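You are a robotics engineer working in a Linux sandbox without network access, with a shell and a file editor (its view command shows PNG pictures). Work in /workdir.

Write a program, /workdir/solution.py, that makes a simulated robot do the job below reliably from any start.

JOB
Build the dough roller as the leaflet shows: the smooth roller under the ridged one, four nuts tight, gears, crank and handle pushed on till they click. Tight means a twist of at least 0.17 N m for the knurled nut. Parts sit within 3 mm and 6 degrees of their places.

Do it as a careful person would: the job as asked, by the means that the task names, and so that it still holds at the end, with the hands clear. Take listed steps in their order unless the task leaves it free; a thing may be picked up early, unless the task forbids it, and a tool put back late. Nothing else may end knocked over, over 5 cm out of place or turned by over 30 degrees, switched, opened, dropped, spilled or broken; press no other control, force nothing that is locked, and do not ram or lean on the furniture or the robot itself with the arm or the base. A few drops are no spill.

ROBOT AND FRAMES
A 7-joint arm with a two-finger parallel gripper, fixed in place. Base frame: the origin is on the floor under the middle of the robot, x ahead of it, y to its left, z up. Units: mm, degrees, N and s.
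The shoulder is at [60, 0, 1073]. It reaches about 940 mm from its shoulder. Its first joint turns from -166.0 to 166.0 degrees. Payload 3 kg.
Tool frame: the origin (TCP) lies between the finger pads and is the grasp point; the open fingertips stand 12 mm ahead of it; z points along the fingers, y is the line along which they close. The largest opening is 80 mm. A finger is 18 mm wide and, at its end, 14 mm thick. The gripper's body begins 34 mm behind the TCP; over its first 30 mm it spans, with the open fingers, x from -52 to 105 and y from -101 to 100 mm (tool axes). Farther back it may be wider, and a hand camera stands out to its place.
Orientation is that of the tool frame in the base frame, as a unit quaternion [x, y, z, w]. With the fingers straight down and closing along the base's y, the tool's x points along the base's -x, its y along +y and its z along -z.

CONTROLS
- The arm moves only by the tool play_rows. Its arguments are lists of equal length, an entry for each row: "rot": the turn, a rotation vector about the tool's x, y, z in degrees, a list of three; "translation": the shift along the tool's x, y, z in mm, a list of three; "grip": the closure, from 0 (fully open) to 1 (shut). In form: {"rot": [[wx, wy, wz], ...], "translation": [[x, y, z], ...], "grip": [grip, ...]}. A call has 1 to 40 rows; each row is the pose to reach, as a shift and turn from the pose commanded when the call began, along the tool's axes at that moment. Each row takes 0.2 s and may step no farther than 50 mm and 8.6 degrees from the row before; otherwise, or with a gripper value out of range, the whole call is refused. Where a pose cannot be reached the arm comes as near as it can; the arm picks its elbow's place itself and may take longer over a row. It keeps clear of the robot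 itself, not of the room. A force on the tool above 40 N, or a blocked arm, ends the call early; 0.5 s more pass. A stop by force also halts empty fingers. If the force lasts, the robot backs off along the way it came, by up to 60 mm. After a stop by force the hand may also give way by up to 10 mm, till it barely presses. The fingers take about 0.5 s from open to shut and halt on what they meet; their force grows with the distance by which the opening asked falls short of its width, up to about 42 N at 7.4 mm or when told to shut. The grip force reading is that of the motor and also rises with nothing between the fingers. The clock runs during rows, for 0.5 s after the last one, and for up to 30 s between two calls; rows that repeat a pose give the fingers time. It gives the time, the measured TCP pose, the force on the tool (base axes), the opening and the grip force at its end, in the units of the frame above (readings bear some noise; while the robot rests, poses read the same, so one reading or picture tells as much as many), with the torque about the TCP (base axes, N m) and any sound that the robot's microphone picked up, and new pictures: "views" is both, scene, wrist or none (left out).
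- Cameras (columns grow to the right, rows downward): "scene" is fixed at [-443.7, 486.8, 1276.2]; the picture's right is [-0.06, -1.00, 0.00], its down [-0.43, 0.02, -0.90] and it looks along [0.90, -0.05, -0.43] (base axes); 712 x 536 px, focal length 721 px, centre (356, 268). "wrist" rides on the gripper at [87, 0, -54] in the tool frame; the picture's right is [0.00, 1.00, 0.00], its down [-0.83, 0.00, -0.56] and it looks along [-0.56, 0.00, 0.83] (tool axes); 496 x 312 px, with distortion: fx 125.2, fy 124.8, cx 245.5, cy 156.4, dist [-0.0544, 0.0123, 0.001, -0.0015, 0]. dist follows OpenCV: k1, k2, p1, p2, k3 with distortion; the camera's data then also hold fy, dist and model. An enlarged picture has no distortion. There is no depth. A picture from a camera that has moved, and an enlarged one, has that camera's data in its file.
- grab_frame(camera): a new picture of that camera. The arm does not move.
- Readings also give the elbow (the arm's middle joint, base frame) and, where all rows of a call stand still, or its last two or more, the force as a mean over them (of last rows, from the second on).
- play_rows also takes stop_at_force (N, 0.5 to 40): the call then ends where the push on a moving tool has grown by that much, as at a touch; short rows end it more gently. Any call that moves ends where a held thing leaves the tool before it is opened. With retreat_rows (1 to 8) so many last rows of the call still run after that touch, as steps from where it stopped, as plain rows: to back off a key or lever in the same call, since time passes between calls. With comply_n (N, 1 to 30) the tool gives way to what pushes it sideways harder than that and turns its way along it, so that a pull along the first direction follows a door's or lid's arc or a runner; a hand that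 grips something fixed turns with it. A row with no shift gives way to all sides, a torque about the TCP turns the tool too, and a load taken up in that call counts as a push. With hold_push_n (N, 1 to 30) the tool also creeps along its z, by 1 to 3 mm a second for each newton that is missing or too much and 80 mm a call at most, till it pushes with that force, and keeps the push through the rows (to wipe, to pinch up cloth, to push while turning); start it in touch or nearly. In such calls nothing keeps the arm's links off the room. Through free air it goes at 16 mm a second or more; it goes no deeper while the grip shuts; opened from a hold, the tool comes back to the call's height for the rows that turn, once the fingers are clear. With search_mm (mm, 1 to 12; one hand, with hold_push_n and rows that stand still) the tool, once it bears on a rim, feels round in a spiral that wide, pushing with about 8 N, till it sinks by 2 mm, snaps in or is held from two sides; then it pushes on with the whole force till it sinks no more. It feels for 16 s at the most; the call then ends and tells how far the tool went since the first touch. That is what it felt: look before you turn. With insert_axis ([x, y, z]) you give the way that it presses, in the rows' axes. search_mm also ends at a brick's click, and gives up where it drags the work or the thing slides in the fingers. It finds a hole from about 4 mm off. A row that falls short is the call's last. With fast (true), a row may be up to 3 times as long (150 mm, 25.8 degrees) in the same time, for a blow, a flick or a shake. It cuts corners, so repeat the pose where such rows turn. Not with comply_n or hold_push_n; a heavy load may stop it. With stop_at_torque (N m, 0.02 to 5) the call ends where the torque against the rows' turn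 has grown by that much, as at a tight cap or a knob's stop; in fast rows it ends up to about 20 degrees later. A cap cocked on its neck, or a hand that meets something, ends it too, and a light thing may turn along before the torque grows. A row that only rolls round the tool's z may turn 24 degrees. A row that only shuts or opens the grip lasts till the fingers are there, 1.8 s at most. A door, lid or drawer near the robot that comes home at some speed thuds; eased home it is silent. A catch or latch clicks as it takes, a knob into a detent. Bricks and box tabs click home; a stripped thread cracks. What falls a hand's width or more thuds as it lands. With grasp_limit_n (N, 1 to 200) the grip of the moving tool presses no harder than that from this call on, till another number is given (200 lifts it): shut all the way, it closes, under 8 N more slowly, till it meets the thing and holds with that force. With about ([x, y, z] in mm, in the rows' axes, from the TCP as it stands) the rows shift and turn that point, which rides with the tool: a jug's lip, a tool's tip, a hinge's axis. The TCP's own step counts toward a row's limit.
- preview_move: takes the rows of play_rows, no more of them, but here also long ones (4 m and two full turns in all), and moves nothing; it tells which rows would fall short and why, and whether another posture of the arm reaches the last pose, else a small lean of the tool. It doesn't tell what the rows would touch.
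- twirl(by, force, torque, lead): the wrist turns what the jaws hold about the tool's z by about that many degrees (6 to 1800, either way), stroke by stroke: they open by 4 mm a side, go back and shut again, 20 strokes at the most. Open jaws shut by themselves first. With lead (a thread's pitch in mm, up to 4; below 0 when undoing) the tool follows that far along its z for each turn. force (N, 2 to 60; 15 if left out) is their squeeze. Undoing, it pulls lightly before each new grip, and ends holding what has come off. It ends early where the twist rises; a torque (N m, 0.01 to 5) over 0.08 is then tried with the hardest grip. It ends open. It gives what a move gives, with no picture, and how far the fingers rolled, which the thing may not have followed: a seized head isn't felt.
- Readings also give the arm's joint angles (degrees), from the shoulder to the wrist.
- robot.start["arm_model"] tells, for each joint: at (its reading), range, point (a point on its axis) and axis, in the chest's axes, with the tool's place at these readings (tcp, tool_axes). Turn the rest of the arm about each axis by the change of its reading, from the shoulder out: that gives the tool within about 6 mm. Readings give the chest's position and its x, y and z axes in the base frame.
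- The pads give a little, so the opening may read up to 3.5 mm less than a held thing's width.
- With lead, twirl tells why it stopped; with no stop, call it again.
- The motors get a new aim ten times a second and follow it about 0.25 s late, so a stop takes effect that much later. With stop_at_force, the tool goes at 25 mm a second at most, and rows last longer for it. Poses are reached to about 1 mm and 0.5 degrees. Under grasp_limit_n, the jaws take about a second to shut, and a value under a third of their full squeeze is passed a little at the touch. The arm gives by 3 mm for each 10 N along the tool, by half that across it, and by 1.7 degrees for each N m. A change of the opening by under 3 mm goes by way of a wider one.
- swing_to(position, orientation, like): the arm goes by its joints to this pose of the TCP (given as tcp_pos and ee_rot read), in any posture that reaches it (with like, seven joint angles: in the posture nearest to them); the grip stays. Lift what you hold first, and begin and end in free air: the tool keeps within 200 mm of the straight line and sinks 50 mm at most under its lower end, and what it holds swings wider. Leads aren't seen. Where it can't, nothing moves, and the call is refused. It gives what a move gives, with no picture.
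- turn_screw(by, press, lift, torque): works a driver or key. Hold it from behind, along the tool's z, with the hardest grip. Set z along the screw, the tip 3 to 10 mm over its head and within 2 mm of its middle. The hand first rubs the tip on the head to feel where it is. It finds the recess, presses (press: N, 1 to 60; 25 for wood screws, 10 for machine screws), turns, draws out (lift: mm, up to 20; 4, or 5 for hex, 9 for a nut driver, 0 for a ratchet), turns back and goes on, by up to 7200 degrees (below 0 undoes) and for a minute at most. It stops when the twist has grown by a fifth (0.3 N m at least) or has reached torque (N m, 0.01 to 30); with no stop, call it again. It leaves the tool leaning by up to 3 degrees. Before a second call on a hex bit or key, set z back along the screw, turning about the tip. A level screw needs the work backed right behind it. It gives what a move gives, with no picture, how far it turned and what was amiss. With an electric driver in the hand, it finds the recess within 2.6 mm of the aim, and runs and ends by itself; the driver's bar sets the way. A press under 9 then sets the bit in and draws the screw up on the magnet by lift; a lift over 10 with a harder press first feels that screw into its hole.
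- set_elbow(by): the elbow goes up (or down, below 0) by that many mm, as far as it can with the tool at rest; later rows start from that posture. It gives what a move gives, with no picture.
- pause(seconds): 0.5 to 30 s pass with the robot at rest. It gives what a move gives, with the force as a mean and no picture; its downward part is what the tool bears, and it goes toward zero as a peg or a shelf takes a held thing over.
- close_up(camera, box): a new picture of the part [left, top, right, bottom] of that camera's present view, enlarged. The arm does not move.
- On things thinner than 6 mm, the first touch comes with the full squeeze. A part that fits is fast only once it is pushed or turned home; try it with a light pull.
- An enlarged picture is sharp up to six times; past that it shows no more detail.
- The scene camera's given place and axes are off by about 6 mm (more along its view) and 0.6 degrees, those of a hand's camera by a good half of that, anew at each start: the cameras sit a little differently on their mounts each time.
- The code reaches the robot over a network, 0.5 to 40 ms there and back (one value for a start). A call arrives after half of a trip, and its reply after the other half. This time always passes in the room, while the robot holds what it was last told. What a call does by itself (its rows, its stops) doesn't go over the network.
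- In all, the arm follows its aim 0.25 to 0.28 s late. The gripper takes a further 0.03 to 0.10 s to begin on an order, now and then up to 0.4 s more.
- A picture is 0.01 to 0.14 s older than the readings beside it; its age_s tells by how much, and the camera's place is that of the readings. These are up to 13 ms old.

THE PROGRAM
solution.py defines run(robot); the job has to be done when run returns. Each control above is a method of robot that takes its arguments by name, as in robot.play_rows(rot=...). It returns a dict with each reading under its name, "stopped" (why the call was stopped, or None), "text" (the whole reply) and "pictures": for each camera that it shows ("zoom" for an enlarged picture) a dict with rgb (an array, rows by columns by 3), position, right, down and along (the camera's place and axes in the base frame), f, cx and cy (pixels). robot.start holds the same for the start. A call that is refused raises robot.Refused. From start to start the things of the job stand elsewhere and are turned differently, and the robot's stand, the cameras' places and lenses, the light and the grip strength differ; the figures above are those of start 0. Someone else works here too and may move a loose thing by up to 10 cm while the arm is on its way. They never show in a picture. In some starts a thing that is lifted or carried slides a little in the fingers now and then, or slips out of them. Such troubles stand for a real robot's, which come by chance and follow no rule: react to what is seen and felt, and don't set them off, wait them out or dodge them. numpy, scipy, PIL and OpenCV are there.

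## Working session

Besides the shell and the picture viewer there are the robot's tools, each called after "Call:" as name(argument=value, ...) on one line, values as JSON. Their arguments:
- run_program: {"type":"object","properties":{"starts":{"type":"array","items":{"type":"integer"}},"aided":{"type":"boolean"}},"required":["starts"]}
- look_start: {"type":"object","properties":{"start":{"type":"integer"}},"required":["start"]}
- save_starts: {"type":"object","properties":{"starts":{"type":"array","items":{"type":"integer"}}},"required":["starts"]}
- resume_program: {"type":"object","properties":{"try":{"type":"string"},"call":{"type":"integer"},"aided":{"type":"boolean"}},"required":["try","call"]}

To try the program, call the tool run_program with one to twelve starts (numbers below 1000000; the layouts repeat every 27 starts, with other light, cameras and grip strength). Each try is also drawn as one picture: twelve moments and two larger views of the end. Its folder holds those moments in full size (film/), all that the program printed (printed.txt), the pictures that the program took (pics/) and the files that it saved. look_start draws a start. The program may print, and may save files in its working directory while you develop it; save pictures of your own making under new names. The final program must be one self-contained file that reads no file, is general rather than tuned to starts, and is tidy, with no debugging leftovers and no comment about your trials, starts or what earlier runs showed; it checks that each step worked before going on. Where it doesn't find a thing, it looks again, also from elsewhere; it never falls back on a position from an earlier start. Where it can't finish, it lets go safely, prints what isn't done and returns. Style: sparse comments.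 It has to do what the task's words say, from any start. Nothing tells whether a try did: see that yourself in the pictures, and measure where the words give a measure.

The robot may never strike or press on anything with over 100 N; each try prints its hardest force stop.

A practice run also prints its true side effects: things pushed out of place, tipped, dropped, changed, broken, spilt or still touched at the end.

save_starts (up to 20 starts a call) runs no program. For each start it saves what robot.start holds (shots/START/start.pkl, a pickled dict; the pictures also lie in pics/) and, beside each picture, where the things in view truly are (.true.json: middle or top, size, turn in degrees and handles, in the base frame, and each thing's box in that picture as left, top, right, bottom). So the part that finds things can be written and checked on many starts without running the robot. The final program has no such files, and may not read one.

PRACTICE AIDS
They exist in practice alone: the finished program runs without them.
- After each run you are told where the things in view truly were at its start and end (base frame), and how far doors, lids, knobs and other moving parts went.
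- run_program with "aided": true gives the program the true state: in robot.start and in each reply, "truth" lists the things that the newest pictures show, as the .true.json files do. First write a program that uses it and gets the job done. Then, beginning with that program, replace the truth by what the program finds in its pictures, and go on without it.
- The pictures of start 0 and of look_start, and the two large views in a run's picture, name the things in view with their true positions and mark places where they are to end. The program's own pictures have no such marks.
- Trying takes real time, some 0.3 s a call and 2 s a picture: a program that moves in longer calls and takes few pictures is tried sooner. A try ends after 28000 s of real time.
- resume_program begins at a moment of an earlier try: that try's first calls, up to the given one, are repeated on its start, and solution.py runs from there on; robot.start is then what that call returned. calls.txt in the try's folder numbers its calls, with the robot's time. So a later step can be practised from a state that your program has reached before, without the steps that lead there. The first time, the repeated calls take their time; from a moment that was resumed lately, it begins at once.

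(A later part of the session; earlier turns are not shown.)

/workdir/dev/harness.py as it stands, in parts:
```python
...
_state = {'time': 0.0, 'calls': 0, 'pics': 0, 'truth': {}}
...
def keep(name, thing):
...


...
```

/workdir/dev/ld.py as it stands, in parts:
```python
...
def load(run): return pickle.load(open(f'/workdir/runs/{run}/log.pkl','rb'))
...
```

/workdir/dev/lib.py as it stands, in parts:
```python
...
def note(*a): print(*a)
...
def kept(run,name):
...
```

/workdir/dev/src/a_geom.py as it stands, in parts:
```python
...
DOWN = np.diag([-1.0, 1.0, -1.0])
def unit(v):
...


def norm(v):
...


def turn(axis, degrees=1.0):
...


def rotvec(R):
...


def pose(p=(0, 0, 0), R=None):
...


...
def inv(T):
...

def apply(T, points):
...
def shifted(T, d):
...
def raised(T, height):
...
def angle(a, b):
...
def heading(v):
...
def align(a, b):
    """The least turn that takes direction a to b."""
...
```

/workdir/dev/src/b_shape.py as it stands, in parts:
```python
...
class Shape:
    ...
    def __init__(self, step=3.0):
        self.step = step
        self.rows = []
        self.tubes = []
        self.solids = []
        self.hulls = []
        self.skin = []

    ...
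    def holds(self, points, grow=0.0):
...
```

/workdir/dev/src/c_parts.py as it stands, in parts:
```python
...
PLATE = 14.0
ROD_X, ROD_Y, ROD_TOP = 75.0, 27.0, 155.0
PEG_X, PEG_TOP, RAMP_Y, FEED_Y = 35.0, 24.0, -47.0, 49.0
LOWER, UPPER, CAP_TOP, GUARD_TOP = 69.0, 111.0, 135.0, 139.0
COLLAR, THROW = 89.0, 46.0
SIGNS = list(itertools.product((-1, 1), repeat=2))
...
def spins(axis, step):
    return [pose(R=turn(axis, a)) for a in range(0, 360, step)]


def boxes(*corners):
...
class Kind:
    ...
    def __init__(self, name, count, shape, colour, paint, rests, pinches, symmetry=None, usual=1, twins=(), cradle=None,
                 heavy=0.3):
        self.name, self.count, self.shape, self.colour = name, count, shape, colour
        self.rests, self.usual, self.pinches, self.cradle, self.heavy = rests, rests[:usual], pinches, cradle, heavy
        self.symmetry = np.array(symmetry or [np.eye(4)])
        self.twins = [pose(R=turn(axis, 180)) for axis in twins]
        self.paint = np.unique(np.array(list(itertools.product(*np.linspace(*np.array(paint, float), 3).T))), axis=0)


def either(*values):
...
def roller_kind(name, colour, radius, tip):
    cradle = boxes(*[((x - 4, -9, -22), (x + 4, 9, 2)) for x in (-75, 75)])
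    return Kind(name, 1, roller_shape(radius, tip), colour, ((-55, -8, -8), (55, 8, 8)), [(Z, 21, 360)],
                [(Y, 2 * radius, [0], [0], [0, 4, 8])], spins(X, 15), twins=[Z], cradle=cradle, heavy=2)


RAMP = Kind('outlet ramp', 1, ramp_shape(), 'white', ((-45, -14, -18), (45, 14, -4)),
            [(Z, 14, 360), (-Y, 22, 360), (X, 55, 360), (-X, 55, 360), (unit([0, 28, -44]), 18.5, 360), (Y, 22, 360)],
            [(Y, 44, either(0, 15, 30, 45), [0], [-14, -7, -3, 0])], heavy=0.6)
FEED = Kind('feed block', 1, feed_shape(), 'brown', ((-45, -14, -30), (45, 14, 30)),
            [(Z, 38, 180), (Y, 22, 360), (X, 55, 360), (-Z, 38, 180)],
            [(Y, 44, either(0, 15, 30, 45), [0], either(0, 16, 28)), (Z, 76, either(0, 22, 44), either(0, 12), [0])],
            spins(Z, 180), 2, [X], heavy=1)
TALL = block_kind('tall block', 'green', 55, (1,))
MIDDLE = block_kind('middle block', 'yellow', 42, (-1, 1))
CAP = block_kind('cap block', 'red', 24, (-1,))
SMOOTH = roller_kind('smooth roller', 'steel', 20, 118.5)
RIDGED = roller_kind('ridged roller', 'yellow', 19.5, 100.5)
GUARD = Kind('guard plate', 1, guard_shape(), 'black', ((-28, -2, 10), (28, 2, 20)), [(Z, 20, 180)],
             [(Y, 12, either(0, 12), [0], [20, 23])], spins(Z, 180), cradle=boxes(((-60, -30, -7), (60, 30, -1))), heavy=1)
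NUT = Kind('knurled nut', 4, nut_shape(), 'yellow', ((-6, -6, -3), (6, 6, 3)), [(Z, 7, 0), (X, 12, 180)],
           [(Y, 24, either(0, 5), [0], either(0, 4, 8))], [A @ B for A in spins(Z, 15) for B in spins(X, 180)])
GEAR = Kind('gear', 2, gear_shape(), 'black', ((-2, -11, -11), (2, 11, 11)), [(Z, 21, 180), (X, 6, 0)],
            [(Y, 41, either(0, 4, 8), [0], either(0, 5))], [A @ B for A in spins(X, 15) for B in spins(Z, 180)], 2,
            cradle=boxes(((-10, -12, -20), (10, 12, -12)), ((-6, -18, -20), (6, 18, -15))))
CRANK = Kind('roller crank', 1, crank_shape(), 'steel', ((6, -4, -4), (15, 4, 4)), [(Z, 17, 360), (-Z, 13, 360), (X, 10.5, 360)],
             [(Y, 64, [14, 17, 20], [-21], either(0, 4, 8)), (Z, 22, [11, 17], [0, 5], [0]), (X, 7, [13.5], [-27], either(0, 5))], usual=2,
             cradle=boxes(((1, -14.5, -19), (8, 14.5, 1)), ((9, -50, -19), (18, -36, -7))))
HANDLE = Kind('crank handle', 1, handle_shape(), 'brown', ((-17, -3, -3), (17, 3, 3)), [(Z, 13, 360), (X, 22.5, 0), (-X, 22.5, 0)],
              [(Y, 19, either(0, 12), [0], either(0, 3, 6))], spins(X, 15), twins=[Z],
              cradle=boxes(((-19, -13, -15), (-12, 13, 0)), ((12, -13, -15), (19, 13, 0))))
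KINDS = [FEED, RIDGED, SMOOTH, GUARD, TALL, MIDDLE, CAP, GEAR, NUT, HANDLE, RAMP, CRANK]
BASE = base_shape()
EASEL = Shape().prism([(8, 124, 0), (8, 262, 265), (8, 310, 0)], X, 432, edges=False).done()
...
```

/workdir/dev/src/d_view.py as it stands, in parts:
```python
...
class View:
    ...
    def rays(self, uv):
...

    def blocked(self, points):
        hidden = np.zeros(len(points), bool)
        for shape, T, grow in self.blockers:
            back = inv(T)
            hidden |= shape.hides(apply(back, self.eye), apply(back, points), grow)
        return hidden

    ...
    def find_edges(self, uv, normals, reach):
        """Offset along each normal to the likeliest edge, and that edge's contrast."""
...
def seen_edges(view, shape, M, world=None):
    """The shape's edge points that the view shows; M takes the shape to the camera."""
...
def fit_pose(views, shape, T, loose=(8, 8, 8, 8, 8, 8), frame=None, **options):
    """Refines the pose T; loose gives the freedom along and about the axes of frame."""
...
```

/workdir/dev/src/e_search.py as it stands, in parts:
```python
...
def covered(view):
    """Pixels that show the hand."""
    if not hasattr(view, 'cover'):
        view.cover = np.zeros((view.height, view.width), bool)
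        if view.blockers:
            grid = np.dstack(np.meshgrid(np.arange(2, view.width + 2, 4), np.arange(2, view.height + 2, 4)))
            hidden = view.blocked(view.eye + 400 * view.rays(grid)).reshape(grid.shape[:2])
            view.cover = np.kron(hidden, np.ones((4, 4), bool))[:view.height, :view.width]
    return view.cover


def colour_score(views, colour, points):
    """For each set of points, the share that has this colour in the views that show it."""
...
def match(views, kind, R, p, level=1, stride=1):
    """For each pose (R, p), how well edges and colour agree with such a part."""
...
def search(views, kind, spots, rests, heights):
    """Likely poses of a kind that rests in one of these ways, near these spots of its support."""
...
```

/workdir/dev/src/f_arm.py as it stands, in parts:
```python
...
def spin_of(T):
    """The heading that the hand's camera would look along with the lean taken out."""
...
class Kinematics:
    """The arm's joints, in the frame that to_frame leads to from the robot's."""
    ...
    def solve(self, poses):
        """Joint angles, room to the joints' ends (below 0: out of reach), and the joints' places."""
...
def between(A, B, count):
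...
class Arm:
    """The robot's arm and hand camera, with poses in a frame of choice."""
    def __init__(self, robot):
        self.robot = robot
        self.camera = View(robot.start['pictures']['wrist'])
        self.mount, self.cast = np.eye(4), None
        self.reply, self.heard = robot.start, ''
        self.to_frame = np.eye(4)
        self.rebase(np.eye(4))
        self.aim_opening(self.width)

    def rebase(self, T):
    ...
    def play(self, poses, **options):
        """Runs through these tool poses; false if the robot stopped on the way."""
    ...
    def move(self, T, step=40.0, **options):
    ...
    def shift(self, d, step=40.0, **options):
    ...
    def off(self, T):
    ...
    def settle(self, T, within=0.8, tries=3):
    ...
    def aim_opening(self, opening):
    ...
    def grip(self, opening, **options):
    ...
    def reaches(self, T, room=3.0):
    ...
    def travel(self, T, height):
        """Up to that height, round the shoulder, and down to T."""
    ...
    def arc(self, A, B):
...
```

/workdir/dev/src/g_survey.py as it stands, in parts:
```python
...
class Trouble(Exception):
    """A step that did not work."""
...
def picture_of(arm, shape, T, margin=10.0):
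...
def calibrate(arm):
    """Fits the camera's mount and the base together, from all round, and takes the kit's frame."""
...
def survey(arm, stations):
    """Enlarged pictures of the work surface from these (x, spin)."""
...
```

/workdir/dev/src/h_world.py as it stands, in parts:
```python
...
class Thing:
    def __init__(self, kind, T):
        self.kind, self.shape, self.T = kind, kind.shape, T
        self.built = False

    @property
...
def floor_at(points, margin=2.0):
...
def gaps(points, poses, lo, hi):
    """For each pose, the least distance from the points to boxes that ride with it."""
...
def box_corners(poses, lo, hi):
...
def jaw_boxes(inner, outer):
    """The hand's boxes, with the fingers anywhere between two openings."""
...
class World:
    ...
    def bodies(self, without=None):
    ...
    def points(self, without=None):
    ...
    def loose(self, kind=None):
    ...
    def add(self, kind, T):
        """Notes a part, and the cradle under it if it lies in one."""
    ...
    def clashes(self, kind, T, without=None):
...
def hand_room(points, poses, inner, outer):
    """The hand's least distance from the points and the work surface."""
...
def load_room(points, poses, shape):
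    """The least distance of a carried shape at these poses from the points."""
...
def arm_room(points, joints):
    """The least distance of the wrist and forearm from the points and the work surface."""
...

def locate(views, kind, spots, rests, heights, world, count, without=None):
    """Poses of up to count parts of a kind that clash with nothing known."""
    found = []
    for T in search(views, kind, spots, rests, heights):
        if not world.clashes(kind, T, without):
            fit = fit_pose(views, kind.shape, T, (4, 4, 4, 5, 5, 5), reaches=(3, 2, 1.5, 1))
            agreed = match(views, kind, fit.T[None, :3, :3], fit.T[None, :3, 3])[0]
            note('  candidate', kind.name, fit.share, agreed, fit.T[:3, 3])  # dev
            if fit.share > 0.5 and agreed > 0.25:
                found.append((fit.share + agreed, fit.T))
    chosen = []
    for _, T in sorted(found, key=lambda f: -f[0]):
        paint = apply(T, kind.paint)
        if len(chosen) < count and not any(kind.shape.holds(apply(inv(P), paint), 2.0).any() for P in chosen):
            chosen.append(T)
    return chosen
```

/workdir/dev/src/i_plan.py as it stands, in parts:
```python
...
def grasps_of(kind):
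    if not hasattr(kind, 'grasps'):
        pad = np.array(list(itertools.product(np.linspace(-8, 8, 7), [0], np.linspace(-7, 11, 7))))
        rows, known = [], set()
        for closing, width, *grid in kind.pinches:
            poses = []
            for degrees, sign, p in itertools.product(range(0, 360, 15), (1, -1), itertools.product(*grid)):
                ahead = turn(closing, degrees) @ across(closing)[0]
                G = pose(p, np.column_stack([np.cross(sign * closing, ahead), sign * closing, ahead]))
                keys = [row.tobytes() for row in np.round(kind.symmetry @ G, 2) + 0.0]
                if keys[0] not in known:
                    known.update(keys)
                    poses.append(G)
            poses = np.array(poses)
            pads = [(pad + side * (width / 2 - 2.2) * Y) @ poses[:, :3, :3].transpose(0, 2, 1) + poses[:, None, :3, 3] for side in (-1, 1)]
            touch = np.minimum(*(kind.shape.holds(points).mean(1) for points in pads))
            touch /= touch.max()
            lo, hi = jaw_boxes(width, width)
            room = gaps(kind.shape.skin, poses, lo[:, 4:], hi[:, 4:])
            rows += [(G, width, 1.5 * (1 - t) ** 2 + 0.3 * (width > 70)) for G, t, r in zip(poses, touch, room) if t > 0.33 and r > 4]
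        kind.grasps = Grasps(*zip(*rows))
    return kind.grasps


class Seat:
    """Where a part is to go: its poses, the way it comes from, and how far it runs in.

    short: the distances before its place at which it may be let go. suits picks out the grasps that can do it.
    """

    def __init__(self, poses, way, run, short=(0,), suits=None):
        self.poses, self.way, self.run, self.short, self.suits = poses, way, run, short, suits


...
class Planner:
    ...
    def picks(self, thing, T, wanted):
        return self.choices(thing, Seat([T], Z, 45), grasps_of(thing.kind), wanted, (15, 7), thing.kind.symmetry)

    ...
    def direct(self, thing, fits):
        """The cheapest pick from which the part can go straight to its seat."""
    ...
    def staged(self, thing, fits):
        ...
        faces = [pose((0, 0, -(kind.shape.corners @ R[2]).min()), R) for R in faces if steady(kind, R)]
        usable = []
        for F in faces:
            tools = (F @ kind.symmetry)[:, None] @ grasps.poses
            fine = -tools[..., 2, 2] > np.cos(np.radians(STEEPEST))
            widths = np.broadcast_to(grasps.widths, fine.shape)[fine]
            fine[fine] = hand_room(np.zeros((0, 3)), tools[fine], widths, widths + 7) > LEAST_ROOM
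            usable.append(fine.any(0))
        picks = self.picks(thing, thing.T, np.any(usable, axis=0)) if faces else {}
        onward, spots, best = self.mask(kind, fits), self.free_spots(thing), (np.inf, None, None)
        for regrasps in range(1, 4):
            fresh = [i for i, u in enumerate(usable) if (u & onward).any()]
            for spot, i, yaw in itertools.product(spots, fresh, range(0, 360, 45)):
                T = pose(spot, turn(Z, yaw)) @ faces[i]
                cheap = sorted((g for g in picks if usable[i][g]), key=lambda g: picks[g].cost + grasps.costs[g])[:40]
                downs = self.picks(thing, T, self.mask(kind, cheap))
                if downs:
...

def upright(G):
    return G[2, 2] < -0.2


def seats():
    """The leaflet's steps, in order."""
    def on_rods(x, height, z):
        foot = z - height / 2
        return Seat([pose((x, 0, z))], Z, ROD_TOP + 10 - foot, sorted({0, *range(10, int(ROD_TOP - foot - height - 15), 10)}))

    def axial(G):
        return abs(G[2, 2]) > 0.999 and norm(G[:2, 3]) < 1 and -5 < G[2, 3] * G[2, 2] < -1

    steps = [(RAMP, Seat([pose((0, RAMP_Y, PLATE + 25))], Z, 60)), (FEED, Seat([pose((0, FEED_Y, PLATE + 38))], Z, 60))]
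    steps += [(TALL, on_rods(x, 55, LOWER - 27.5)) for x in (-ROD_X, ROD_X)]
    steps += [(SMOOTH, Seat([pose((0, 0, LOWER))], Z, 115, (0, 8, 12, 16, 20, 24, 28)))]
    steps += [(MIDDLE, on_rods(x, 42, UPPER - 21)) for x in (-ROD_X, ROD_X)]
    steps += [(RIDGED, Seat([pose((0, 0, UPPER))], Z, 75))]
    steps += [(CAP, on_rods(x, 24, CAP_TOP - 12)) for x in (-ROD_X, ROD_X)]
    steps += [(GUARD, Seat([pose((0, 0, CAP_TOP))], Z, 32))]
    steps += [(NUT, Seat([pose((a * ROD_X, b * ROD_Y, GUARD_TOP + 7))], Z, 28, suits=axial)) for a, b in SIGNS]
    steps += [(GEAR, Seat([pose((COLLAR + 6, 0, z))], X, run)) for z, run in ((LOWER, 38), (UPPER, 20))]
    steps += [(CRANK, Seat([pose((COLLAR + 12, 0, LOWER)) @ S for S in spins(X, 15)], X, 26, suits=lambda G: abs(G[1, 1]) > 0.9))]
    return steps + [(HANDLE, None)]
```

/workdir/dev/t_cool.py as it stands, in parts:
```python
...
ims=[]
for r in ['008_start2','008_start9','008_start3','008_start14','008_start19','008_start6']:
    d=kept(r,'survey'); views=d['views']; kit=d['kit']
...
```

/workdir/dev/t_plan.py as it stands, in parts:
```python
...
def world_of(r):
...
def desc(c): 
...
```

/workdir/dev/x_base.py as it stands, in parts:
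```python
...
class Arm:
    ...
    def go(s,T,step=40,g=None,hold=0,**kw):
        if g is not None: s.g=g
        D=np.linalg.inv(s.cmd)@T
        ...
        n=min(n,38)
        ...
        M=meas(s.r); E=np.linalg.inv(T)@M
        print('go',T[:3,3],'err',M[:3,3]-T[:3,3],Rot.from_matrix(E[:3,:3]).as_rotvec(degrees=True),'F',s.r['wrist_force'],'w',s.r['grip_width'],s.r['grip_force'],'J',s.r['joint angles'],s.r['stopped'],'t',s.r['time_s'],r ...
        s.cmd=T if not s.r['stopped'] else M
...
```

```bash
cd /workdir/dev; sed -i 's/-5 < G\[2, 3\] \* G\[2, 2\] < -1/-9 < G[2, 3] * G[2, 2] < -7/' src/i_plan.py; cat > t4.py <<'E'
from t_plan import *
r='008_start2'
w=world_of(r); kit=kept(r,'survey')['kit']; st=pickle.load(open(f'/workdir/shots/2/start.pkl','rb'))
P=Planner(Kinematics(st,inv(kit)),w)
def why(th,G,width,n=1):
    tools=np.array([th.T@S@G for S in th.kind.symmetry]); tools=tools[np.argsort(tools[:,2,2])[:n]]
    pts=w.points(th); lo,hi=jaw_boxes(width,width+7); cs=box_corners(tools,np.repeat(lo,len(tools),0),np.repeat(hi,len(tools),0))
    for t,c in zip(tools,cs):
        _,sl,j=P.kinematics.solve(t)
        print('    pick tilt %.0f spin %.0f floor %.1f'%(angle(t[:3,2],-Z),spin_of(t),(c[:,2]-floor_at(c)).min()),np.array([gaps(pts,t[None],lo[0,b:b+1],hi[0,b:b+1])[0] for b in range(11)]).round(),'slack',sl,arm_room(pts,j))
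for kind,seat in seats():
    if not w.loose(kind) or seat is None: continue
    th=w.loose(kind)[0]
    if kind in (RAMP,GEAR,CRANK) and not (kind is GEAR and len(w.loose(kind))==1):
        fits=P.fits(th,seat); print(kind.name,th.T)
        for g,c in sorted(fits.items(),key=lambda a:a[1].cost)[:5]:
            print(c.G[:3,3],c.G[:3,2],desc(c)); why(th,c.G,c.width)
    th.T=seat.poses[0]; th.built=True
E
python t4.py
```

```text
outlet ramp [[  -0.01   -1.     -0.03 -190.79]
 [   1.     -0.01   -0.    184.94]
 [   0.     -0.03    1.     26.78]
 [   0.      0.      0.      1.  ]]
[-15.   0.   0.] [ 0.  0. -1.] c0.4 tilt0 lean(+0.0 +0.0) spin-0 z39 op50 sh0
    pick tilt 2 spin 90 floor 13.6 [ 23.  17.  12.  11. -17.  30.  30.  30.  30.  30.  30.] slack [50.06] [68.28]
[-15.   0.  -3.] [ 0.  0. -1.] c0.4 tilt0 lean(+0.0 +0.0) spin-0 z36 op50 sh0
    pick tilt 2 spin 90 floor 10.6 [ 23.  17.  12.  11. -17.  30.  30.  30.  30.  30.  30.] slack [49.71] [66.56]
[15.  0.  0.] [ 0.  0. -1.] c0.4 tilt0 lean(+0.0 +0.0) spin-180 z39 op50 sh0
    pick tilt 2 spin -90 floor 13.6 [ 30.  23.  30.  10. -19.  30.  30.  30.  30.  30.  30.] slack [37.12] [83.22]
[15.  0. -3.] [ 0.  0. -1.] c0.4 tilt0 lean(+0.0 +0.0) spin-180 z36 op50 sh0
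    pick tilt 2 spin -90 floor 10.6 [ 30.  23.  30.  10. -20.  30.  30.  30.  30.  30.  30.] slack [37.12] [81.67]
gear [[ -1.    -0.01   0.03 275.79]
 [  0.01  -0.99  -0.15  17.35]
 [  0.03  -0.15   0.99  20.12]
 [  0.     0.     0.     1.  ]]
[8. 0. 5.] [-0.71  0.   -0.71] c1.5 tilt45 lean(-0.7 +0.0) spin180 z74 op47 sh0
    pick tilt 43 spin 2 floor -19.1 [ 3.  5. 18.  9. 12.  1. 30. 30. 30. 30. 30.] slack [2.08] [16.17]
[8. 0. 0.] [-0.71  0.   -0.71] c1.5 tilt45 lean(-0.7 +0.0) spin180 z69 op47 sh0
    pick tilt 43 spin 2 floor -24.0 [ 1.  4. 15.  9.  9. -2. 30. 30. 30. 30. 30.] slack [1.68] [13.49]
[ 8.  0. -5.] [-0.71  0.   -0.71] c1.7 tilt45 lean(-0.7 +0.0) spin180 z64 op47 sh0
    pick tilt 43 spin 2 floor -29.0 [ 0.  4. 11.  6.  9. -6. 30. 30. 30. 30. 30.] slack [1.29] [10.96]
[ 8.  0. -5.] [-0.87  0.   -0.5 ] c2.2 tilt60 lean(-0.9 +0.0) spin-0 z64 op47 sh0
    pick tilt 58 spin -177 floor -9.8 [  4.   0.   7.  10.   5. -40.  30.  30.  30.  30.  30.] slack [48.92] [-24.94]
[8. 0. 0.] [-0.87  0.   -0.5 ] c2.2 tilt60 lean(-0.9 +0.0) spin-0 z69 op47 sh0
    pick tilt 58 spin -177 floor -4.8 [  4.   1.   9.  12.   7. -40.  30.  30.  30.  30.  30.] slack [49.64] [-21.97]
roller crank [[  1.    -0.02  -0.   334.97]
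 [  0.01   1.    -0.02   9.95]
 [  0.     0.02   1.    19.09]
 [  0.     0.     0.     1.  ]]
[ 20. -21.   8.] [-0.5   0.   -0.87] c1.4 tilt33 lean(-0.5 +0.2) spin-176 z71 op70 sh0
    pick tilt 30 spin -179 floor 10.9 [ 3.  0. 12. 20. 18. 30. 30. 30. 30. 30. 30.] slack [33.34] [166.55]
[ 20. -21.  -8.] [-0.5   0.    0.87] c1.4 tilt33 lean(-0.5 -0.2) spin176 z71 op70 sh0
    pick tilt 150 spin 5 floor -220.5 [-0.  3.  6.  4. 12. 30. 30. 30. 30. 30. 30.] slack [-432.] [-69.62]
[ 20. -21.   8.] [-0.26  0.   -0.97] c1.4 tilt47 lean(-0.3 +0.7) spin6 z60 op70 sh0
    pick tilt 15 spin 1 floor 11.9 [ 1.  3. 18. 12. 26. 30. 30. 30. 30. 30. 30.] slack [46.54] [168.76]
[ 20. -21.   8.] [-0.5   0.    0.87] c1.6 tilt41 lean(-0.5 -0.4) spin172 z52 op70 sh0
    pick tilt 150 spin 5 floor -204.6 [ 5.  3.  6.  4. -2. 30. 30. 17. 30. 30. 30.] slack [-412.65] [-65.82]
[ 20. -21.  -8.] [-0.5   0.   -0.87] c1.6 tilt41 lean(-0.5 +0.4) spin-172 z52 op70 sh0
    pick tilt 30 spin -179 floor -5.1 [ 3. -1.  7.  6.  4. 30. 30. 30. 30. 30. 30.] slack [32.09] [150.64]
```

```bash
cd /workdir/dev; cat > t5.py <<'E'
from t_plan import *
r='008_start2'
w=world_of(r); kit=kept(r,'survey')['kit']; st=pickle.load(open(f'/workdir/shots/2/start.pkl','rb'))
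P=Planner(Kinematics(st,inv(kit)),w)
def why(th,t,width):
    pts=w.points(th); lo,hi=jaw_boxes(width,width+7); c=box_corners(t[None],lo,hi)[0]
    q,sl,j=P.kinematics.solve(t)
    print('tilt %.0f spin %.0f floor %.1f'%(angle(t[:3,2],-Z),spin_of(t),(c[:,2]-floor_at(c)).min()),np.array([gaps(pts,t[None],lo[0,b:b+1],hi[0,b:b+1])[0] for b in range(11)]).round(),'slack',sl,arm_room(pts,j),q.round())
for kind,seat in seats():
    th=w.loose(kind)[0]
    if kind is GEAR: break
    th.T=seat.poses[0]; th.built=True
for lean,roll in itertools.product((15,22,30),(30,45,55)):
    t=pose((95,0,69),turn(X,roll))@pose((8,0,0),turn(Y,lean)@DOWN)
    print(lean,roll,end=' '); why(th,t,41)
E
python t5.py
```

```text
15 30 tilt 33 spin 4 floor 37.9 [  7.   7.   0.  10.  -4.  17.   7.  30. -14.  -0.  -3.] slack [45.65] [55.83] [[  0.  27.  23. 128.  70.  17.  -7.]]
15 45 tilt 47 spin 6 floor 15.7 [ 7.  7. -1. 10.  2. 23. 10. 30.  6. 13.  8.] slack [46.45] [59.38] [[ -8.  29.  28. 128. 102.  23. -44.]]
15 55 tilt 56 spin 8 floor 0.5 [ 7.  7. -3. 10.  6. 30. 16. 30. 14. 20. 15.] slack [44.99] [64.71] [[-10.  29.  27. 129. 113.  33. -60.]]
22 30 tilt 37 spin 6 floor 37.4 [  6.   6.   4.  10.  -2.  23.  15.  29. -10.   2.  -2.] slack [47.3] [59.71] [[  1.  27.  18. 127.  66.  28.  -5.]]
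22 45 tilt 49 spin 9 floor 13.2 [ 6.  6.  1. 10.  4. 29. 16. 30.  6. 15. 10.] slack [46.57] [63.26] [[ -6.  29.  23. 127.  91.  31. -35.]]
22 55 tilt 58 spin 12 floor -1.6 [ 6.  6. -1. 11.  7. 30. 21. 29. 12. 23. 16.] slack [45.7] [68.9] [[ -9.  30.  23. 128. 101.  39. -51.]]
30 30 tilt 41 spin 8 floor 34.3 [ 5.  5.  8. 11.  2. 30. 30. 28. -6.  8.  1.] slack [50.24] [65.9] [[  1.  29.  15. 124.  62.  38.  -3.]]
30 45 tilt 52 spin 13 floor 9.9 [ 5.  6.  5. 12.  6. 30. 30. 28.  3. 18. 14.] slack [48.51] [69.85] [[ -5.  30.  19. 125.  81.  41. -29.]]
30 55 tilt 60 spin 16 floor -4.2 [ 5.  5.  2. 11. 10. 30. 30. 28.  8. 27. 20.] slack [47.81] [75.5] [[ -9.  31.  20. 126.  90.  46. -43.]]
```

```bash
cd /workdir/dev; cat >> t5.py <<'E'
print('pick')
for th in w.loose(GEAR):
  for lean,roll,dz in itertools.product((22,30),(0,15),(0,5)):
    t=pose(th.T[:3,3],turn(X,roll))@pose((8,0,dz),turn(Y,lean)@DOWN)
    print(lean,roll,dz,end=' '); why(th,t,41)
E
python t5.py | tail -17
```

```text
pick
22 0 0 tilt 22 spin -0 floor 5.6 [ 3.  3. 18.  6. 15. 30. 30.  6. 30. 30. 30.] slack [47.01] [122.64] [[ 2. 52.  4. 83. 16. 60. 40.]]
22 0 5 tilt 22 spin -0 floor 10.6 [ 7.  7. 23.  6. 19. 30. 30.  9. 30. 30. 30.] slack [47.58] [127.57] [[ 2. 51.  4. 83. 16. 60. 40.]]
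22 15 0 tilt 26 spin 3 floor -3.7 [ 7. -1. 20.  2. -2. 30. 30.  5. 30. 30. 30.] slack [50.92] [109.98] [[-3. 48.  8. 93. 28. 47. 24.]]
22 15 5 tilt 26 spin 3 floor 1.1 [11.  3. 23.  2.  1. 30. 30.  8. 30. 30. 30.] slack [51.66] [114.88] [[-3. 47.  8. 94. 28. 47. 24.]]
30 0 0 tilt 30 spin -0 floor 5.2 [ 3.  2. 17.  6. 15. 30. 30. -0. 30. 30. 30.] slack [42.76] [124.24] [[-0. 56.  5. 76. 19. 70. 38.]]
30 0 5 tilt 30 spin -0 floor 10.2 [ 6.  6. 22.  6. 17. 30. 30.  3. 30. 30. 30.] slack [43.34] [129.05] [[-0. 56.  5. 76. 19. 70. 38.]]
30 15 0 tilt 33 spin 4 floor -4.1 [ 7. -1. 19.  2.  2. 30. 30. -2. 30. 30. 30.] slack [47.3] [112.13] [[-4. 52.  8. 87. 30. 58. 23.]]
30 15 5 tilt 33 spin 4 floor 0.7 [10.  2. 22.  2.  4. 30. 30.  2. 30. 30. 30.] slack [48.03] [116.96] [[-4. 51.  8. 87. 30. 58. 23.]]
22 0 0 tilt 22 spin -0 floor 6.0 [ 3.  3.  6. 18. 16. 30. 30. 10. 30. 30. 30.] slack [55.61] [157.43] [[-2. 43.  4. 99. 16. 54. 34.]]
22 0 5 tilt 22 spin -0 floor 11.0 [ 7.  7.  7. 23. 20. 30. 30. 15. 30. 30. 30.] slack [56.21] [161.85] [[ -2.  43.   4. 100.  16.  54.  34.]]
22 15 0 tilt 26 spin 3 floor -3.3 [ 7. -1. 13. 15. -2. 30. 30. 11. 30. 30. 30.] slack [58.18] [155.06] [[ -8.  41.   8. 107.  30.  43.  17.]]
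22 15 5 tilt 26 spin 3 floor 1.5 [11.  3. 14. 20.  2. 30. 30. 12. 30. 30. 30.] slack [58.92] [159.86] [[ -8.  40.   8. 107.  30.  44.  17.]]
30 0 0 tilt 30 spin -0 floor 5.6 [ 3.  2.  6. 17. 17. 30. 30.  4. 30. 30. 30.] slack [52.03] [157.57] [[-5. 47.  4. 93. 19. 64. 32.]]
30 0 5 tilt 30 spin -0 floor 10.6 [ 6.  6.  7. 22. 21. 30. 30.  7. 30. 30. 30.] slack [52.62] [161.94] [[-5. 46.  4. 93. 19. 64. 32.]]
30 15 0 tilt 33 spin 4 floor -3.7 [ 7. -1. 13. 14. -2. 30. 30.  7. 30. 30. 30.] slack [54.95] [153.7] [[ -9.  44.   8. 101.  31.  54.  15.]]
30 15 5 tilt 33 spin 4 floor 1.1 [10.  2. 14. 19.  2. 30. 30.  9. 30. 30. 30.] slack [55.67] [158.5] [[-10.  43.   8. 101.  31.  54.  16.]]
```

```bash
cd /workdir/dev; python - <<'E'
s=open('src/c_parts.py').read()
s=s.replace("for a in range(0, 360, step)]","for a in np.arange(0, 360, step)]")
s=s.replace("                 heavy=0.3):","                 heavy=0.3, step=15.0):").replace("        self.symmetry = np.array(","        self.step = step\n        self.symmetry = np.array(")
s=s.replace("[(Y, 41, either(0, 4, 8), [0], either(0, 5))], [A @ B for A in spins(X, 15) for B in spins(Z, 180)], 2,","[(Y, 41, either(0, 7, 10), [0], either(0, 3, 6))], [A @ B for A in spins(X, 7.5) for B in spins(Z, 180)], 2, step=7.5,")
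s=s.replace("cradle=boxes(((1, -14.5, -19), (8, 14.5, 1)), ((9, -50, -19), (18, -36, -7))))","cradle=boxes(((3, -13, -19), (6.5, 13, -0.5)), ((10, -48, -19), (17, -36, -8))))")
s=s.replace("cradle=boxes(((-19, -13, -15), (-12, 13, 0)), ((12, -13, -15), (19, 13, 0))))","cradle=boxes(((-19, -12, -15), (-13.5, 12, -1)), ((13.5, -12, -15), (19, 12, -1))))")
s=s.replace("[(Y, 64, [14, 17, 20], [-21]","[(Y, 64, [14, 18, 21], [-21]")
open('src/c_parts.py','w').write(s)
s=open('src/i_plan.py').read()
s=s.replace("itertools.product(range(0, 360, 15), (1, -1)","itertools.product(np.arange(0, 360, kind.step), (1, -1)")
s=s.replace('''        pad = np.array''','''        pad = np.array''')
s=s.replace('''        picks = self.picks(thing, thing.T, np.any(usable, axis=0)) if faces else {}
''','''        picks = self.picks(thing, thing.T, np.any(usable, axis=0)) if faces else {}
        note('  staging', kind.name, len(faces), len(picks))  # dev
''')
open('src/i_plan.py','w').write(s)
s=open('src/h_world.py').read()
s=s.replace('''        self.kind, self.shape, self.T = kind, kind.shape, T
        self.built = False
''','''        self.kind, self.shape, self.built = kind, kind.shape, False
        self.put(T)

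    def put(self, T):
        """Takes a new pose; a round part's turn about its axis is set level."""
        axis = self.kind.axis
        if axis is not None:
            way = T[:3, :3] @ axis
            facing = turn(Z, heading(way)) if axis[0] else np.eye(3)
            T = pose(T[:3, 3], align(facing @ axis, way) @ facing)
        self.T = T
''')
open('src/h_world.py','w').write(s)
s=open('src/c_parts.py').read()
s=s.replace("heavy=0.3, step=15.0):","heavy=0.3, step=15.0, axis=None):").replace("        self.step = step\n","        self.step, self.axis = step, axis\n")
s=s.replace("cradle=cradle, heavy=2)","cradle=cradle, heavy=2, axis=X)").replace("for B in spins(X, 180)])\nGEAR","for B in spins(X, 180)], axis=Z)\nGEAR").replace("2, step=7.5,","2, step=7.5, axis=X,").replace("spins(X, 15), twins=[Z],\n","spins(X, 15), twins=[Z], axis=X,\n")
open('src/c_parts.py','w').write(s)
E
python t_plan.py 008_start2
```

```text
outlet 322 4 0/0/0s   staging outlet ramp 5 0
NO STAGE [-190.79  184.94   26.78]
feed b 274 18 1/0/0s w44 [-15.   0.  28.] c0.2 tilt1 lean(-0.0 +0.0) spin42 z68 op59 sh0 -> c0.4 tilt0 lean(+0.0 +0.0) spin-0 z80 op50 sh0
tall b 892 190 1/2/0s w74 [9. 0. 0.] c0.5 tilt30 lean(+0.4 -0.2) spin153 z30 op80 sh0 -> c1.3 tilt30 lean(+0.5 -0.0) spin180 z42 op80 sh0
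tall b 892 194 0/2/0s w74 [ 9.   0.  19.5] c1.1 tilt30 lean(+0.2 -0.4) spin119 z6 op80 sh0 -> c2.9 tilt60 lean(-0.9 +0.0) spin180 z61 op80 sh20
smooth 22 7 0/0/0s w40 [0. 0. 8.] c0.1 tilt15 lean(-0.3 -0.0) spin0 z31 op55 sh0 -> c2.9 tilt21 lean(-0.3 +0.2) spin2 z77 op46 sh28
middle 474 152 1/1/1s w16 [  0.   0. -20.] c0.0 tilt1 lean(-0.0 -0.0) spin31 z43 op31 sh0 -> c1.0 tilt0 lean(+0.0 +0.0) spin90 z110 op22 sh20
middle 474 188 0/1/0s w16 [  0.  16. -20.] c0.2 tilt15 lean(+0.2 -0.1) spin144 z42 op31 sh0 -> c1.8 tilt15 lean(-0.0 -0.3) spin90 z110 op22 sh20
ridged 22 20 0/0/0s w39 [0. 0. 0.] c0.0 tilt0 lean(+0.0 +0.0) spin0 z22 op54 sh0 -> c0.0 tilt0 lean(+0.0 +0.0) spin-0 z111 op45 sh0
cap bl 1160 76 1/0/0s w74 [0. 0. 9.] c0.0 tilt1 lean(-0.0 +0.0) spin51 z23 op80 sh0 -> c0.1 tilt0 lean(+0.0 +0.0) spin180 z132 op80 sh0
cap bl 1160 99 0/0/0s w74 [0. 0. 9.] c0.0 tilt1 lean(-0.0 +0.0) spin-0 z23 op80 sh0 -> c0.1 tilt0 lean(+0.0 +0.0) spin180 z132 op80 sh0
guard  48 35 0/0/0s w12 [ 0.  0. 20.] c0.0 tilt0 lean(-0.0 -0.0) spin-180 z28 op27 sh0 -> c0.0 tilt0 lean(+0.0 +0.0) spin-0 z155 op18 sh0
knurle 178 1 0/0/0s w24 [0. 0. 8.] c0.9 tilt7 lean(-0.1 +0.0) spin180 z16 op39 sh0 -> c1.6 tilt0 lean(+0.0 +0.0) spin-0 z154 op30 sh0
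knurle 178 1 0/0/0s w24 [0. 0. 8.] c1.5 tilt4 lean(-0.0 -0.1) spin60 z15 op39 sh0 -> c1.6 tilt0 lean(+0.0 +0.0) spin-0 z154 op30 sh0
knurle 178 1 0/0/0s w24 [0. 0. 8.] c2.4 tilt6 lean(-0.1 -0.0) spin75 z16 op31 sh0 -> c1.6 tilt0 lean(+0.0 +0.0) spin-0 z154 op30 sh0
knurle 178 1 0/0/0s   staging knurled nut 1 0
NO STAGE [446.66  56.72  -8.74]
gear 469 62 1/3/1s w41 [10.  0.  6.] c0.7 tilt36 lean(+0.6 -0.0) spin180 z26 op56 sh0 -> c2.1 tilt56 lean(-0.6 +0.6) spin16 z73 op47 sh0
gear 469 128 0/3/1s w41 [10.  0.  6.] c0.1 tilt11 lean(-0.2 +0.0) spin-0 z27 op56 sh0 -> c0.2 tilt15 lean(-0.3 +0.0) spin-0 z117 op47 sh0
roller 907 100 0/3/0s w64 [ 21. -21.   8.] c2.1 tilt15 lean(-0.3 +0.0) spin1 z27 op79 sh0 -> c1.4 tilt47 lean(-0.3 +0.7) spin6 z60 op70 sh0
crank  294 75 0/1/0s w19 [0. 0. 6.] c0.8 tilt0 lean(+0.0 +0.0) spin-178 z21 op34 sh0 -> c0.6 tilt15 lean(+0.0 +0.3) spin-180 z42 op25 sh0
```

```bash
cd /workdir/dev; head -5 ../runs/008_start6/calls.txt | cut -c1-200; tail -2 ../runs/008_start6/calls.txt | cut -c1-200; python - <<'E'
s=open('src/h_world.py').read()
a=s.index('def locate')
s=s[:a]+'''def at_rest(kind, T):
    """The nearby pose in which the part would lie level on the board, the table or its cradle, if there is one."""
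    ups = [S[:3, :3] @ up for up, _, _ in kind.rests for S in kind.symmetry]
    if kind.axis is not None:
        level = T[2, :3] - (T[2, :3] @ kind.axis) * kind.axis
        ups += [unit(level)] if norm(level) > 0.5 else []
    up = T[:3, :3] @ max(ups, key=lambda u: T[2, :3] @ u)
    R = align(up, Z) @ T[:3, :3]
    drop = -(kind.shape.corners @ R[2]).min()
    heights = [drop + floor_at(T[:3, 3])] + ([-kind.cradle.lo[2]] if kind.cradle and abs(R[2, 0]) < 0.1 else [])
    return [pose((*T[:2, 3], z), R) for z in heights if abs(z - T[2, 3]) < 7 and angle(up, Z) < 12]


def refine(views, kind, T, reaches=(3, 2, 1.5, 1, 0.7)):
    """The best fit near T; lying level counts for a little more than leaning."""
    free = fit_pose(views, kind.shape, T, (4, 4, 4, 5, 5, 5), reaches=reaches)
    level = [fit_pose(views, kind.shape, P, (3, 3, 0.4, 0.2, 0.2, 5), reaches=reaches[-4:]) for P in at_rest(kind, free.T)]
    return max(level + [free], key=lambda f: f.share - 0.04 * (f is free))


def evidence(views, shape, T, rival):
    """Edges found less edges missed, among those that the rival pose would not have."""
    total = 0.0
    others = cKDTree(apply(rival, shape.rows[:, :3]))
    for view in views:
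        M = view.to_camera @ T
        points, uv, normals, weights = seen_edges(view, shape, M)
        own = (others.query(apply(T, points))[0] > 2.2) & (cKDTree(shape.rows[:, :3]).query(points)[0] < 0.01) if len(points) else []
        if np.any(own):
            scale = view.focal[0] / norm(M[:3, 3])
            offset, contrast = view.find_edges(uv[own], normals[own], max(1.5, 0.8 * scale))
            hit = np.clip((contrast - 1) / 5, 0, 1) * (np.abs(offset) < max(1.2, 0.7 * scale))
            total += min(1.0, scale / 2) * (weights[own] * (hit - 0.4)).sum()
    return total


def right_way_round(views, kind, T):
    for twin in kind.twins:
        rival = T @ twin
        lead = evidence(views, kind.shape, T, rival) - evidence(views, kind.shape, rival, T) + 0.7 * (T[2, 2] - rival[2, 2]) * (kind.axis is None)
        note('  twin', kind.name, lead, T[2, 2])  # dev
        if lead < 0:
            T = rival
    return T


def locate(views, kind, spots, rests, heights, world, count, without=None):
    """Poses of up to count parts of a kind that clash with nothing known."""
    found = []
    for T in search(views, kind, spots, rests, heights):
        if not world.clashes(kind, T, without):
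            fit = refine(views, kind, T, (3, 2, 1.5, 1))
            agreed = match(views, kind, fit.T[None, :3, :3], fit.T[None, :3, 3])[0]
            if fit.share > 0.45 and agreed > 0.22:
                found.append((fit.share + agreed, fit.T))
    chosen = []
    for merit, T in sorted(found, key=lambda f: -f[0]):
        paint = apply(T, kind.paint)
        if len(chosen) < count and not any(kind.shape.holds(apply(inv(P), paint), 2.0).any() for P in chosen):
            note('  found', kind.name, merit, T[:3, 3], T[2, :3])  # dev
            chosen.append(right_way_round(views, kind, T))
    return chosen
'''
open('src/h_world.py','w').write(s)
s=open('src/e_search.py').read()
s=s.replace("hidden = view.blocked(view.eye + 400 * view.rays(grid)).reshape(grid.shape[:2])","hidden = view.blocked(view.eye + 400 * view.rays(grid), 1).reshape(grid.shape[:2])")
open('src/e_search.py','w').write(s)
s=open('src/d_view.py').read()
s=s.replace("    def blocked(self, points):","    def blocked(self, points, count=None):").replace("in self.blockers:","in self.blockers[:count]:")
open('src/d_view.py','w').write(s)
s=open('src/i_plan.py').read()
a=s.index('def upright')
s=s[:a]+'''def seats():
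    """The leaflet's steps, in order; the handle's place depends on the crank."""
    def on_rods(x, height, z):
        mouth = ROD_TOP - z + height / 2
        return Seat([pose((x, 0, z))], Z, mouth, sorted({0, *range(10, int(mouth - height - 15), 10)}))

    def axial(G):
        return abs(G[2, 2]) > 0.999 and norm(G[:2, 3]) < 1 and -9 < G[2, 3] * G[2, 2] < -7

    steps = [(RAMP, Seat([pose((0, RAMP_Y, PLATE + 25))], Z, PEG_TOP - PLATE)), (FEED, Seat([pose((0, FEED_Y, PLATE + 38))], Z, PEG_TOP - PLATE))]
    steps += [(TALL, on_rods(x, 55, LOWER - 27.5)) for x in (-ROD_X, ROD_X)]
    steps += [(SMOOTH, Seat([pose((0, 0, LOWER))], Z, 42, (0, 8, 12, 16, 20, 24, 28)))]
    steps += [(MIDDLE, on_rods(x, 42, UPPER - 21)) for x in (-ROD_X, ROD_X)]
    steps += [(RIDGED, Seat([pose((0, 0, UPPER))], Z, 6))]
    steps += [(CAP, on_rods(x, 24, CAP_TOP - 12)) for x in (-ROD_X, ROD_X)]
    steps += [(GUARD, Seat([pose((0, 0, CAP_TOP))], Z, ROD_TOP - CAP_TOP))]
    steps += [(NUT, Seat([pose((a * ROD_X, b * ROD_Y, GUARD_TOP + 7))], Z, ROD_TOP - GUARD_TOP, suits=axial)) for a, b in SIGNS]
    steps += [(GEAR, Seat([pose((COLLAR + 6, 0, z))], X, mouth)) for z, mouth in ((LOWER, 29.5), (UPPER, 11.5))]
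    steps += [(CRANK, Seat([pose((COLLAR + 12, 0, LOWER)) @ S for S in spins(X, 15)], X, 17.5, suits=lambda G: abs(G[1, 1]) > 0.9))]
    return steps + [(HANDLE, None)]
'''
s=s.replace('''    """Where a part is to go: its poses, the way it comes from, and how far it runs in.''','''    """Where a part is to go: its poses, the way it comes from, and the distance at which it begins to enter.''')
s=s.replace('''    def __init__(self, poses, way, run, short=(0,), suits=None):
        self.poses, self.way, self.run, self.short, self.suits = poses, way, run, short, suits''','''    def __init__(self, poses, way, mouth, short=(0,), suits=None):
        self.poses, self.way, self.mouth, self.short, self.suits = poses, way, mouth, short, suits
        self.run = mouth + 12''').replace("Seat([T], Z, 45)","Seat([T], Z, 33)")
open('src/i_plan.py','w').write(s)
E
cat > src/j_job.py <<'E'
# ---------------------------------------------------------------- the job

STATIONS = [(390, 90), (130, 90), (-130, 90), (-390, 90)]
MORE_STATIONS = [(-380, 0), (-280, 180), (250, 0), (380, 180)]


class Job:
    def __init__(self, robot):
        self.arm, self.world = Arm(robot), World()
        self.held, self.G = None, None

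    @property
    def planner(self):
        return Planner(self.arm.kinematics, self.world)

    # Looking

    def take_stock(self):
        spots = np.array([(x, y, 0.0) for x in range(-580, 520, 7) for y in range(-240, 260, 7)])
        spots = spots[~EASEL.holds(spots + Z, -5) & ~BASE.holds(spots + Z)]
        views = survey(self.arm, STATIONS)
        keep('survey', dict(views=views, frame=inv(self.arm.to_frame)))  # dev
        for kind in KINDS:
            heights = (-3,) if kind.colour in ('white', 'steel') else (0, -10)
            for T in locate(views, kind, spots, kind.usual, heights, self.world, kind.count):
                self.world.add(kind, T)

    def photograph(self, shape, T, margin=12.0, without=None):
        view = picture_of(self.arm, shape, T, margin)
        view.blockers += [(s, P, -0.5) for s, P in self.world.bodies(without) if s is not shape or norm(P - T) > 1e-6]
        return view

    def look_at(self, thing):
        """Measures a loose thing from here; false if it is not where it was."""
        view = self.photograph(thing.shape, thing.T, 15, thing)
        fit = refine([view], thing.kind, thing.T, (4, 3, 2, 1.5, 1, 0.7))
        paint = colour_score([view], thing.kind.colour, apply(fit.T, thing.kind.paint)[None])[0]
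        note('look', thing.kind.name, fit.share, paint, 'moved', fit.T[:3, 3] - thing.T[:3, 3], rotvec(fit.T @ inv(thing.T)))  # dev
        show(view, thing.shape, fit.T)  # dev
        if fit.share < 0.45 or paint < 0.5:
            return False
        thing.put(right_way_round([view], thing.kind, fit.T))
        return True

    def measure_hold(self):
        """Measures how the held thing lies in the fingers."""
        thing, arm = self.held, self.arm
        T = arm.T @ inv(self.G)
        view = self.photograph(thing.shape, T, 10, thing)
        fit = fit_pose([view], thing.shape, T, (2, 0.7, 2, 0.7, 3, 0.7), arm.T, reaches=(3, 2, 1.5, 1, 0.7, 0.5))
        note('hold', thing.kind.name, fit.share, fit.x, fit.sigma)  # dev
        show(view, thing.shape, fit.T)  # dev
        self.G = inv(fit.T) @ arm.T

    # Moving

    def go(self, T):
        """Takes the hand to T by the lowest clear way."""
        arm = self.arm
        points = self.world.points(self.held)

        def room(poses):
            poses = np.array(poses)
            least = hand_room(points, poses, 0, max(arm.width, 80 * (1 - arm.closure)))
            if self.held:
                carried = poses @ inv(self.G)
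                lowest = (self.held.shape.corners @ carried[:, 2, :3].T).min(0) + carried[:, 2, 3]
                least = np.minimum(np.minimum(least, lowest), load_room(points, carried, self.held.shape))
            return least

        need = min(22.0, *(room([arm.T, T]) - 1)) if arm.off(T)[0] < 60 else 22.0
        for height in np.arange(min(arm.T[2, 3], T[2, 3]), 440, 20):
            rows = [raised(arm.T, height)] + arm.arc(raised(arm.T, height), raised(T, height))
            rows += [between(A, B, 2)[0] for A, B in zip(rows, rows[1:])]
            if room(rows).min() >= need and arm_room(points, arm.kinematics.solve(rows)[2]).min() > 0:
                break
        if not arm.travel(T, height):
            raise Trouble('the arm was stopped on its way: ' + arm.stopped)
        note('go', T[:3, 3], 'height', height, 'off', arm.off(T), arm.q)  # dev
        arm.settle(T, 2.0)

    def pick(self, thing, choice):
        arm = self.arm
        arm.settle(shifted(choice.tool, 22 * Z), 1.2)
        if not arm.move(choice.tool, 10, stop_at_force=8):
            note('pick stopped', arm.stopped, arm.force, arm.off(choice.tool))  # dev
            raise Trouble('the fingers met something on the way down')
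        arm.settle(choice.tool, 0.9)
        note('at grasp', arm.T[:3, 3] - choice.tool[:3, 3], arm.force)  # dev
        self.G = inv(choice.T) @ arm.T
        self.G = self.G @ pose((0, (inv(self.G) @ choice.G)[1, 3], 0))
        arm.grip(0)
        note('gripped', arm.width, choice.width, arm.force, arm.reply['grip_force'])  # dev
        self.held = thing
        arm.shift(45 * Z, 12)
        note('lifted', arm.width, arm.force, arm.stopped)  # dev
        self.measure_hold()

    def aimed(self, T):
        """The tool's pose that puts the held thing at T."""
        return T @ self.G

    def fit_in(self, seat, choice):
        arm, thing = self.arm, self.held
        self.go(shifted(self.aimed(choice.T), seat.run * seat.way))
        self.measure_hold()
        check_base(self)  # dev
        goal = self.aimed(choice.T)
        arm.settle(shifted(goal, (seat.mouth + 3) * seat.way), 0.5, 4)
        note('at mouth', arm.T[:3, 3] - goal[:3, 3], arm.force)  # dev
        start = arm.T
        arm.shift(-(3 + min(10, seat.mouth - choice.short)) * seat.way, 3, stop_at_force=5)
        note('entering', arm.T[:3, 3] - goal[:3, 3], arm.force, arm.stopped)  # dev
        insertion(self, seat, choice, goal)  # dev

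    def step(self, kind, seat):
        planner = self.planner
        fits = planner.fits(self.world.loose(kind)[0], seat)
        (cost, pick, fit), thing = min(((planner.direct(t, fits), t) for t in self.world.loose(kind)), key=lambda a: a[0][0])
        for attempt in range(3):
            if not pick:
                raise Trouble('no way to grasp the ' + kind.name)
            self.arm.aim_opening(pick.opening)
            above = shifted(pick.tool, 65 * Z)
            self.go(above)
            if not self.look_at(thing):
                raise Trouble('the ' + kind.name + ' is gone')
            cost, pick, fit = planner.direct(thing, fits)
            if pick and max(self.arm.off(shifted(pick.tool, 65 * Z))) < 12:
                break
        note('plan', kind.name, pick.width, pick.G[:3, 3], desc(pick), desc(fit))  # dev
        self.arm.aim_opening(pick.opening)
        self.pick(thing, pick)
        self.fit_in(seat, fit)
E
cat >> harness.py <<'E'


def desc(c):
    t = c.tool
    return 'c%.1f tilt%.0f lean(%+.1f %+.1f) spin%.0f z%.0f op%.0f sh%.0f |' % (c.cost, angle(t[:3, 2], -Z), t[0, 2], t[1, 2], spin_of(t), t[2, 3], c.opening, c.short)


def show(view, shape, T):
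    im = cv2.resize(np.ascontiguousarray(view.rgb[..., ::-1]), None, fx=2, fy=2, interpolation=cv2.INTER_CUBIC)
    for u, v in (seen_edges(view, shape, view.to_camera @ T)[1] + .5) * 2 - .5:
        cv2.circle(im, (int(round(u * 8)), int(round(v * 8))), 12, (255, 0, 255), -1, cv2.LINE_AA, 3)
    cv2.imwrite('v%04d.jpg' % _state['calls'], im)


def checkpoint(job, label):
    start = {k: v for k, v in job.arm.first.items() if k != 'truth'}
    with open('state_%d.pkl' % _state['calls'], 'wb') as f:
        pickle.dump(dict(start=start, to_frame=job.arm.to_frame, mount=job.arm.mount, cast=job.arm.cast, closure=job.arm.closure,
                         things=[(t.kind.name, t.T, t.built) for t in job.world.things], label=label,
                         cradles=[([k.name for k in KINDS if k.cradle is s][0], T) for s, T in job.world.fixed[2:]]), f)
    note('CHECKPOINT', label)


def restore(robot, path):
    d = pickle.load(open(path, 'rb'))
    now, robot.start = robot.start, d['start']
    job = Job(robot)
    arm = job.arm
    arm.reply = now
    arm.rebase(inv(d['to_frame']))
    arm.mount, arm.cast, arm.closure = d['mount'], d['cast'], d['closure']
    kinds = {k.name: k for k in KINDS}
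    for name, T, built in d['things']:
        job.world.things.append(Thing(kinds[name], T))
        job.world.things[-1].built = built
    job.world.fixed += [(kinds[name].cradle, T) for name, T in d['cradles']]
    _state['calls'] = int(path.split('_')[-1][:-4])
    return job, d['label']
E
sed -i "s/        self.reply, self.heard = robot.start, ''/        self.reply, self.heard = robot.start, ''\n        self.first = robot.start  # dev/" src/f_arm.py
cat > x_phys.py <<'E'
def check_base(job):
    view = job.photograph(BASE, np.eye(4), 0, job.held)
    view.blockers.append((job.held.shape, job.arm.T @ inv(job.G), 1.0))
    fit = fit_pose([view], BASE, np.eye(4), (1, 1, 1, 0.05, 0.05, 0.2), reaches=(2, 1.5, 1, 0.7))
    note('base now', fit.share, fit.count, fit.x, fit.sigma)
    show(view, BASE, fit.T)


def insertion(job, seat, choice, goal):
    arm, thing = job.arm, job.held
    left = lambda: (arm.T[:3, 3] - goal[:3, 3]) @ seat.way
    if arm.stopped and left() > seat.mouth - 3:
        arm.play([arm.T] * 2, hold_push_n=10, search_mm=4, insert_axis=(arm.T[:3, :3].T @ -seat.way).tolist())
        note('searched', arm.T[:3, 3] - goal[:3, 3], arm.force, arm.stopped)
    arm.shift(-(left() - choice.short + (0 if choice.short else 3)) * seat.way, 5, stop_at_force=10, comply_n=3)
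    note('down', arm.T[:3, 3] - goal[:3, 3], arm.force, arm.stopped)
    arm.grip(choice.opening)
    note('released', arm.width, arm.force)
    thing.put(choice.T)
    thing.built, job.held = True, None
    arm.shift(max(40, seat.run - left()) * seat.way, 12)
    view = job.photograph(thing.shape, thing.T, 15, thing)
    fit = fit_pose([view], thing.shape, thing.T, (2, 2, 3, 2, 2, 2))
    note('placed', fit.share, fit.x)
    show(view, thing.shape, fit.T)


def experiment(robot):
    if RESUME:
        job, first = restore(robot, RESUME)
    else:
        job, first = Job(robot), 0
        calibrate(job.arm)
        job.take_stock()
    for i, (kind, seat) in list(enumerate(seats()))[first:LAST]:
        checkpoint(job, i)
        job.step(kind, seat)
    checkpoint(job, LAST)
E
cat > x_conf.py <<'E'
RESUME = None
LAST = 11
E
python build.py x_phys.py x_conf.py
```

```text
1 3.6 s play_rows
2 3.6 s grab_frame
3 4.0 s close_up
4 6.7 s play_rows
5 6.8 s grab_frame
51 55.2 s close_up
52 55.3 s close_up
1704 lines
```

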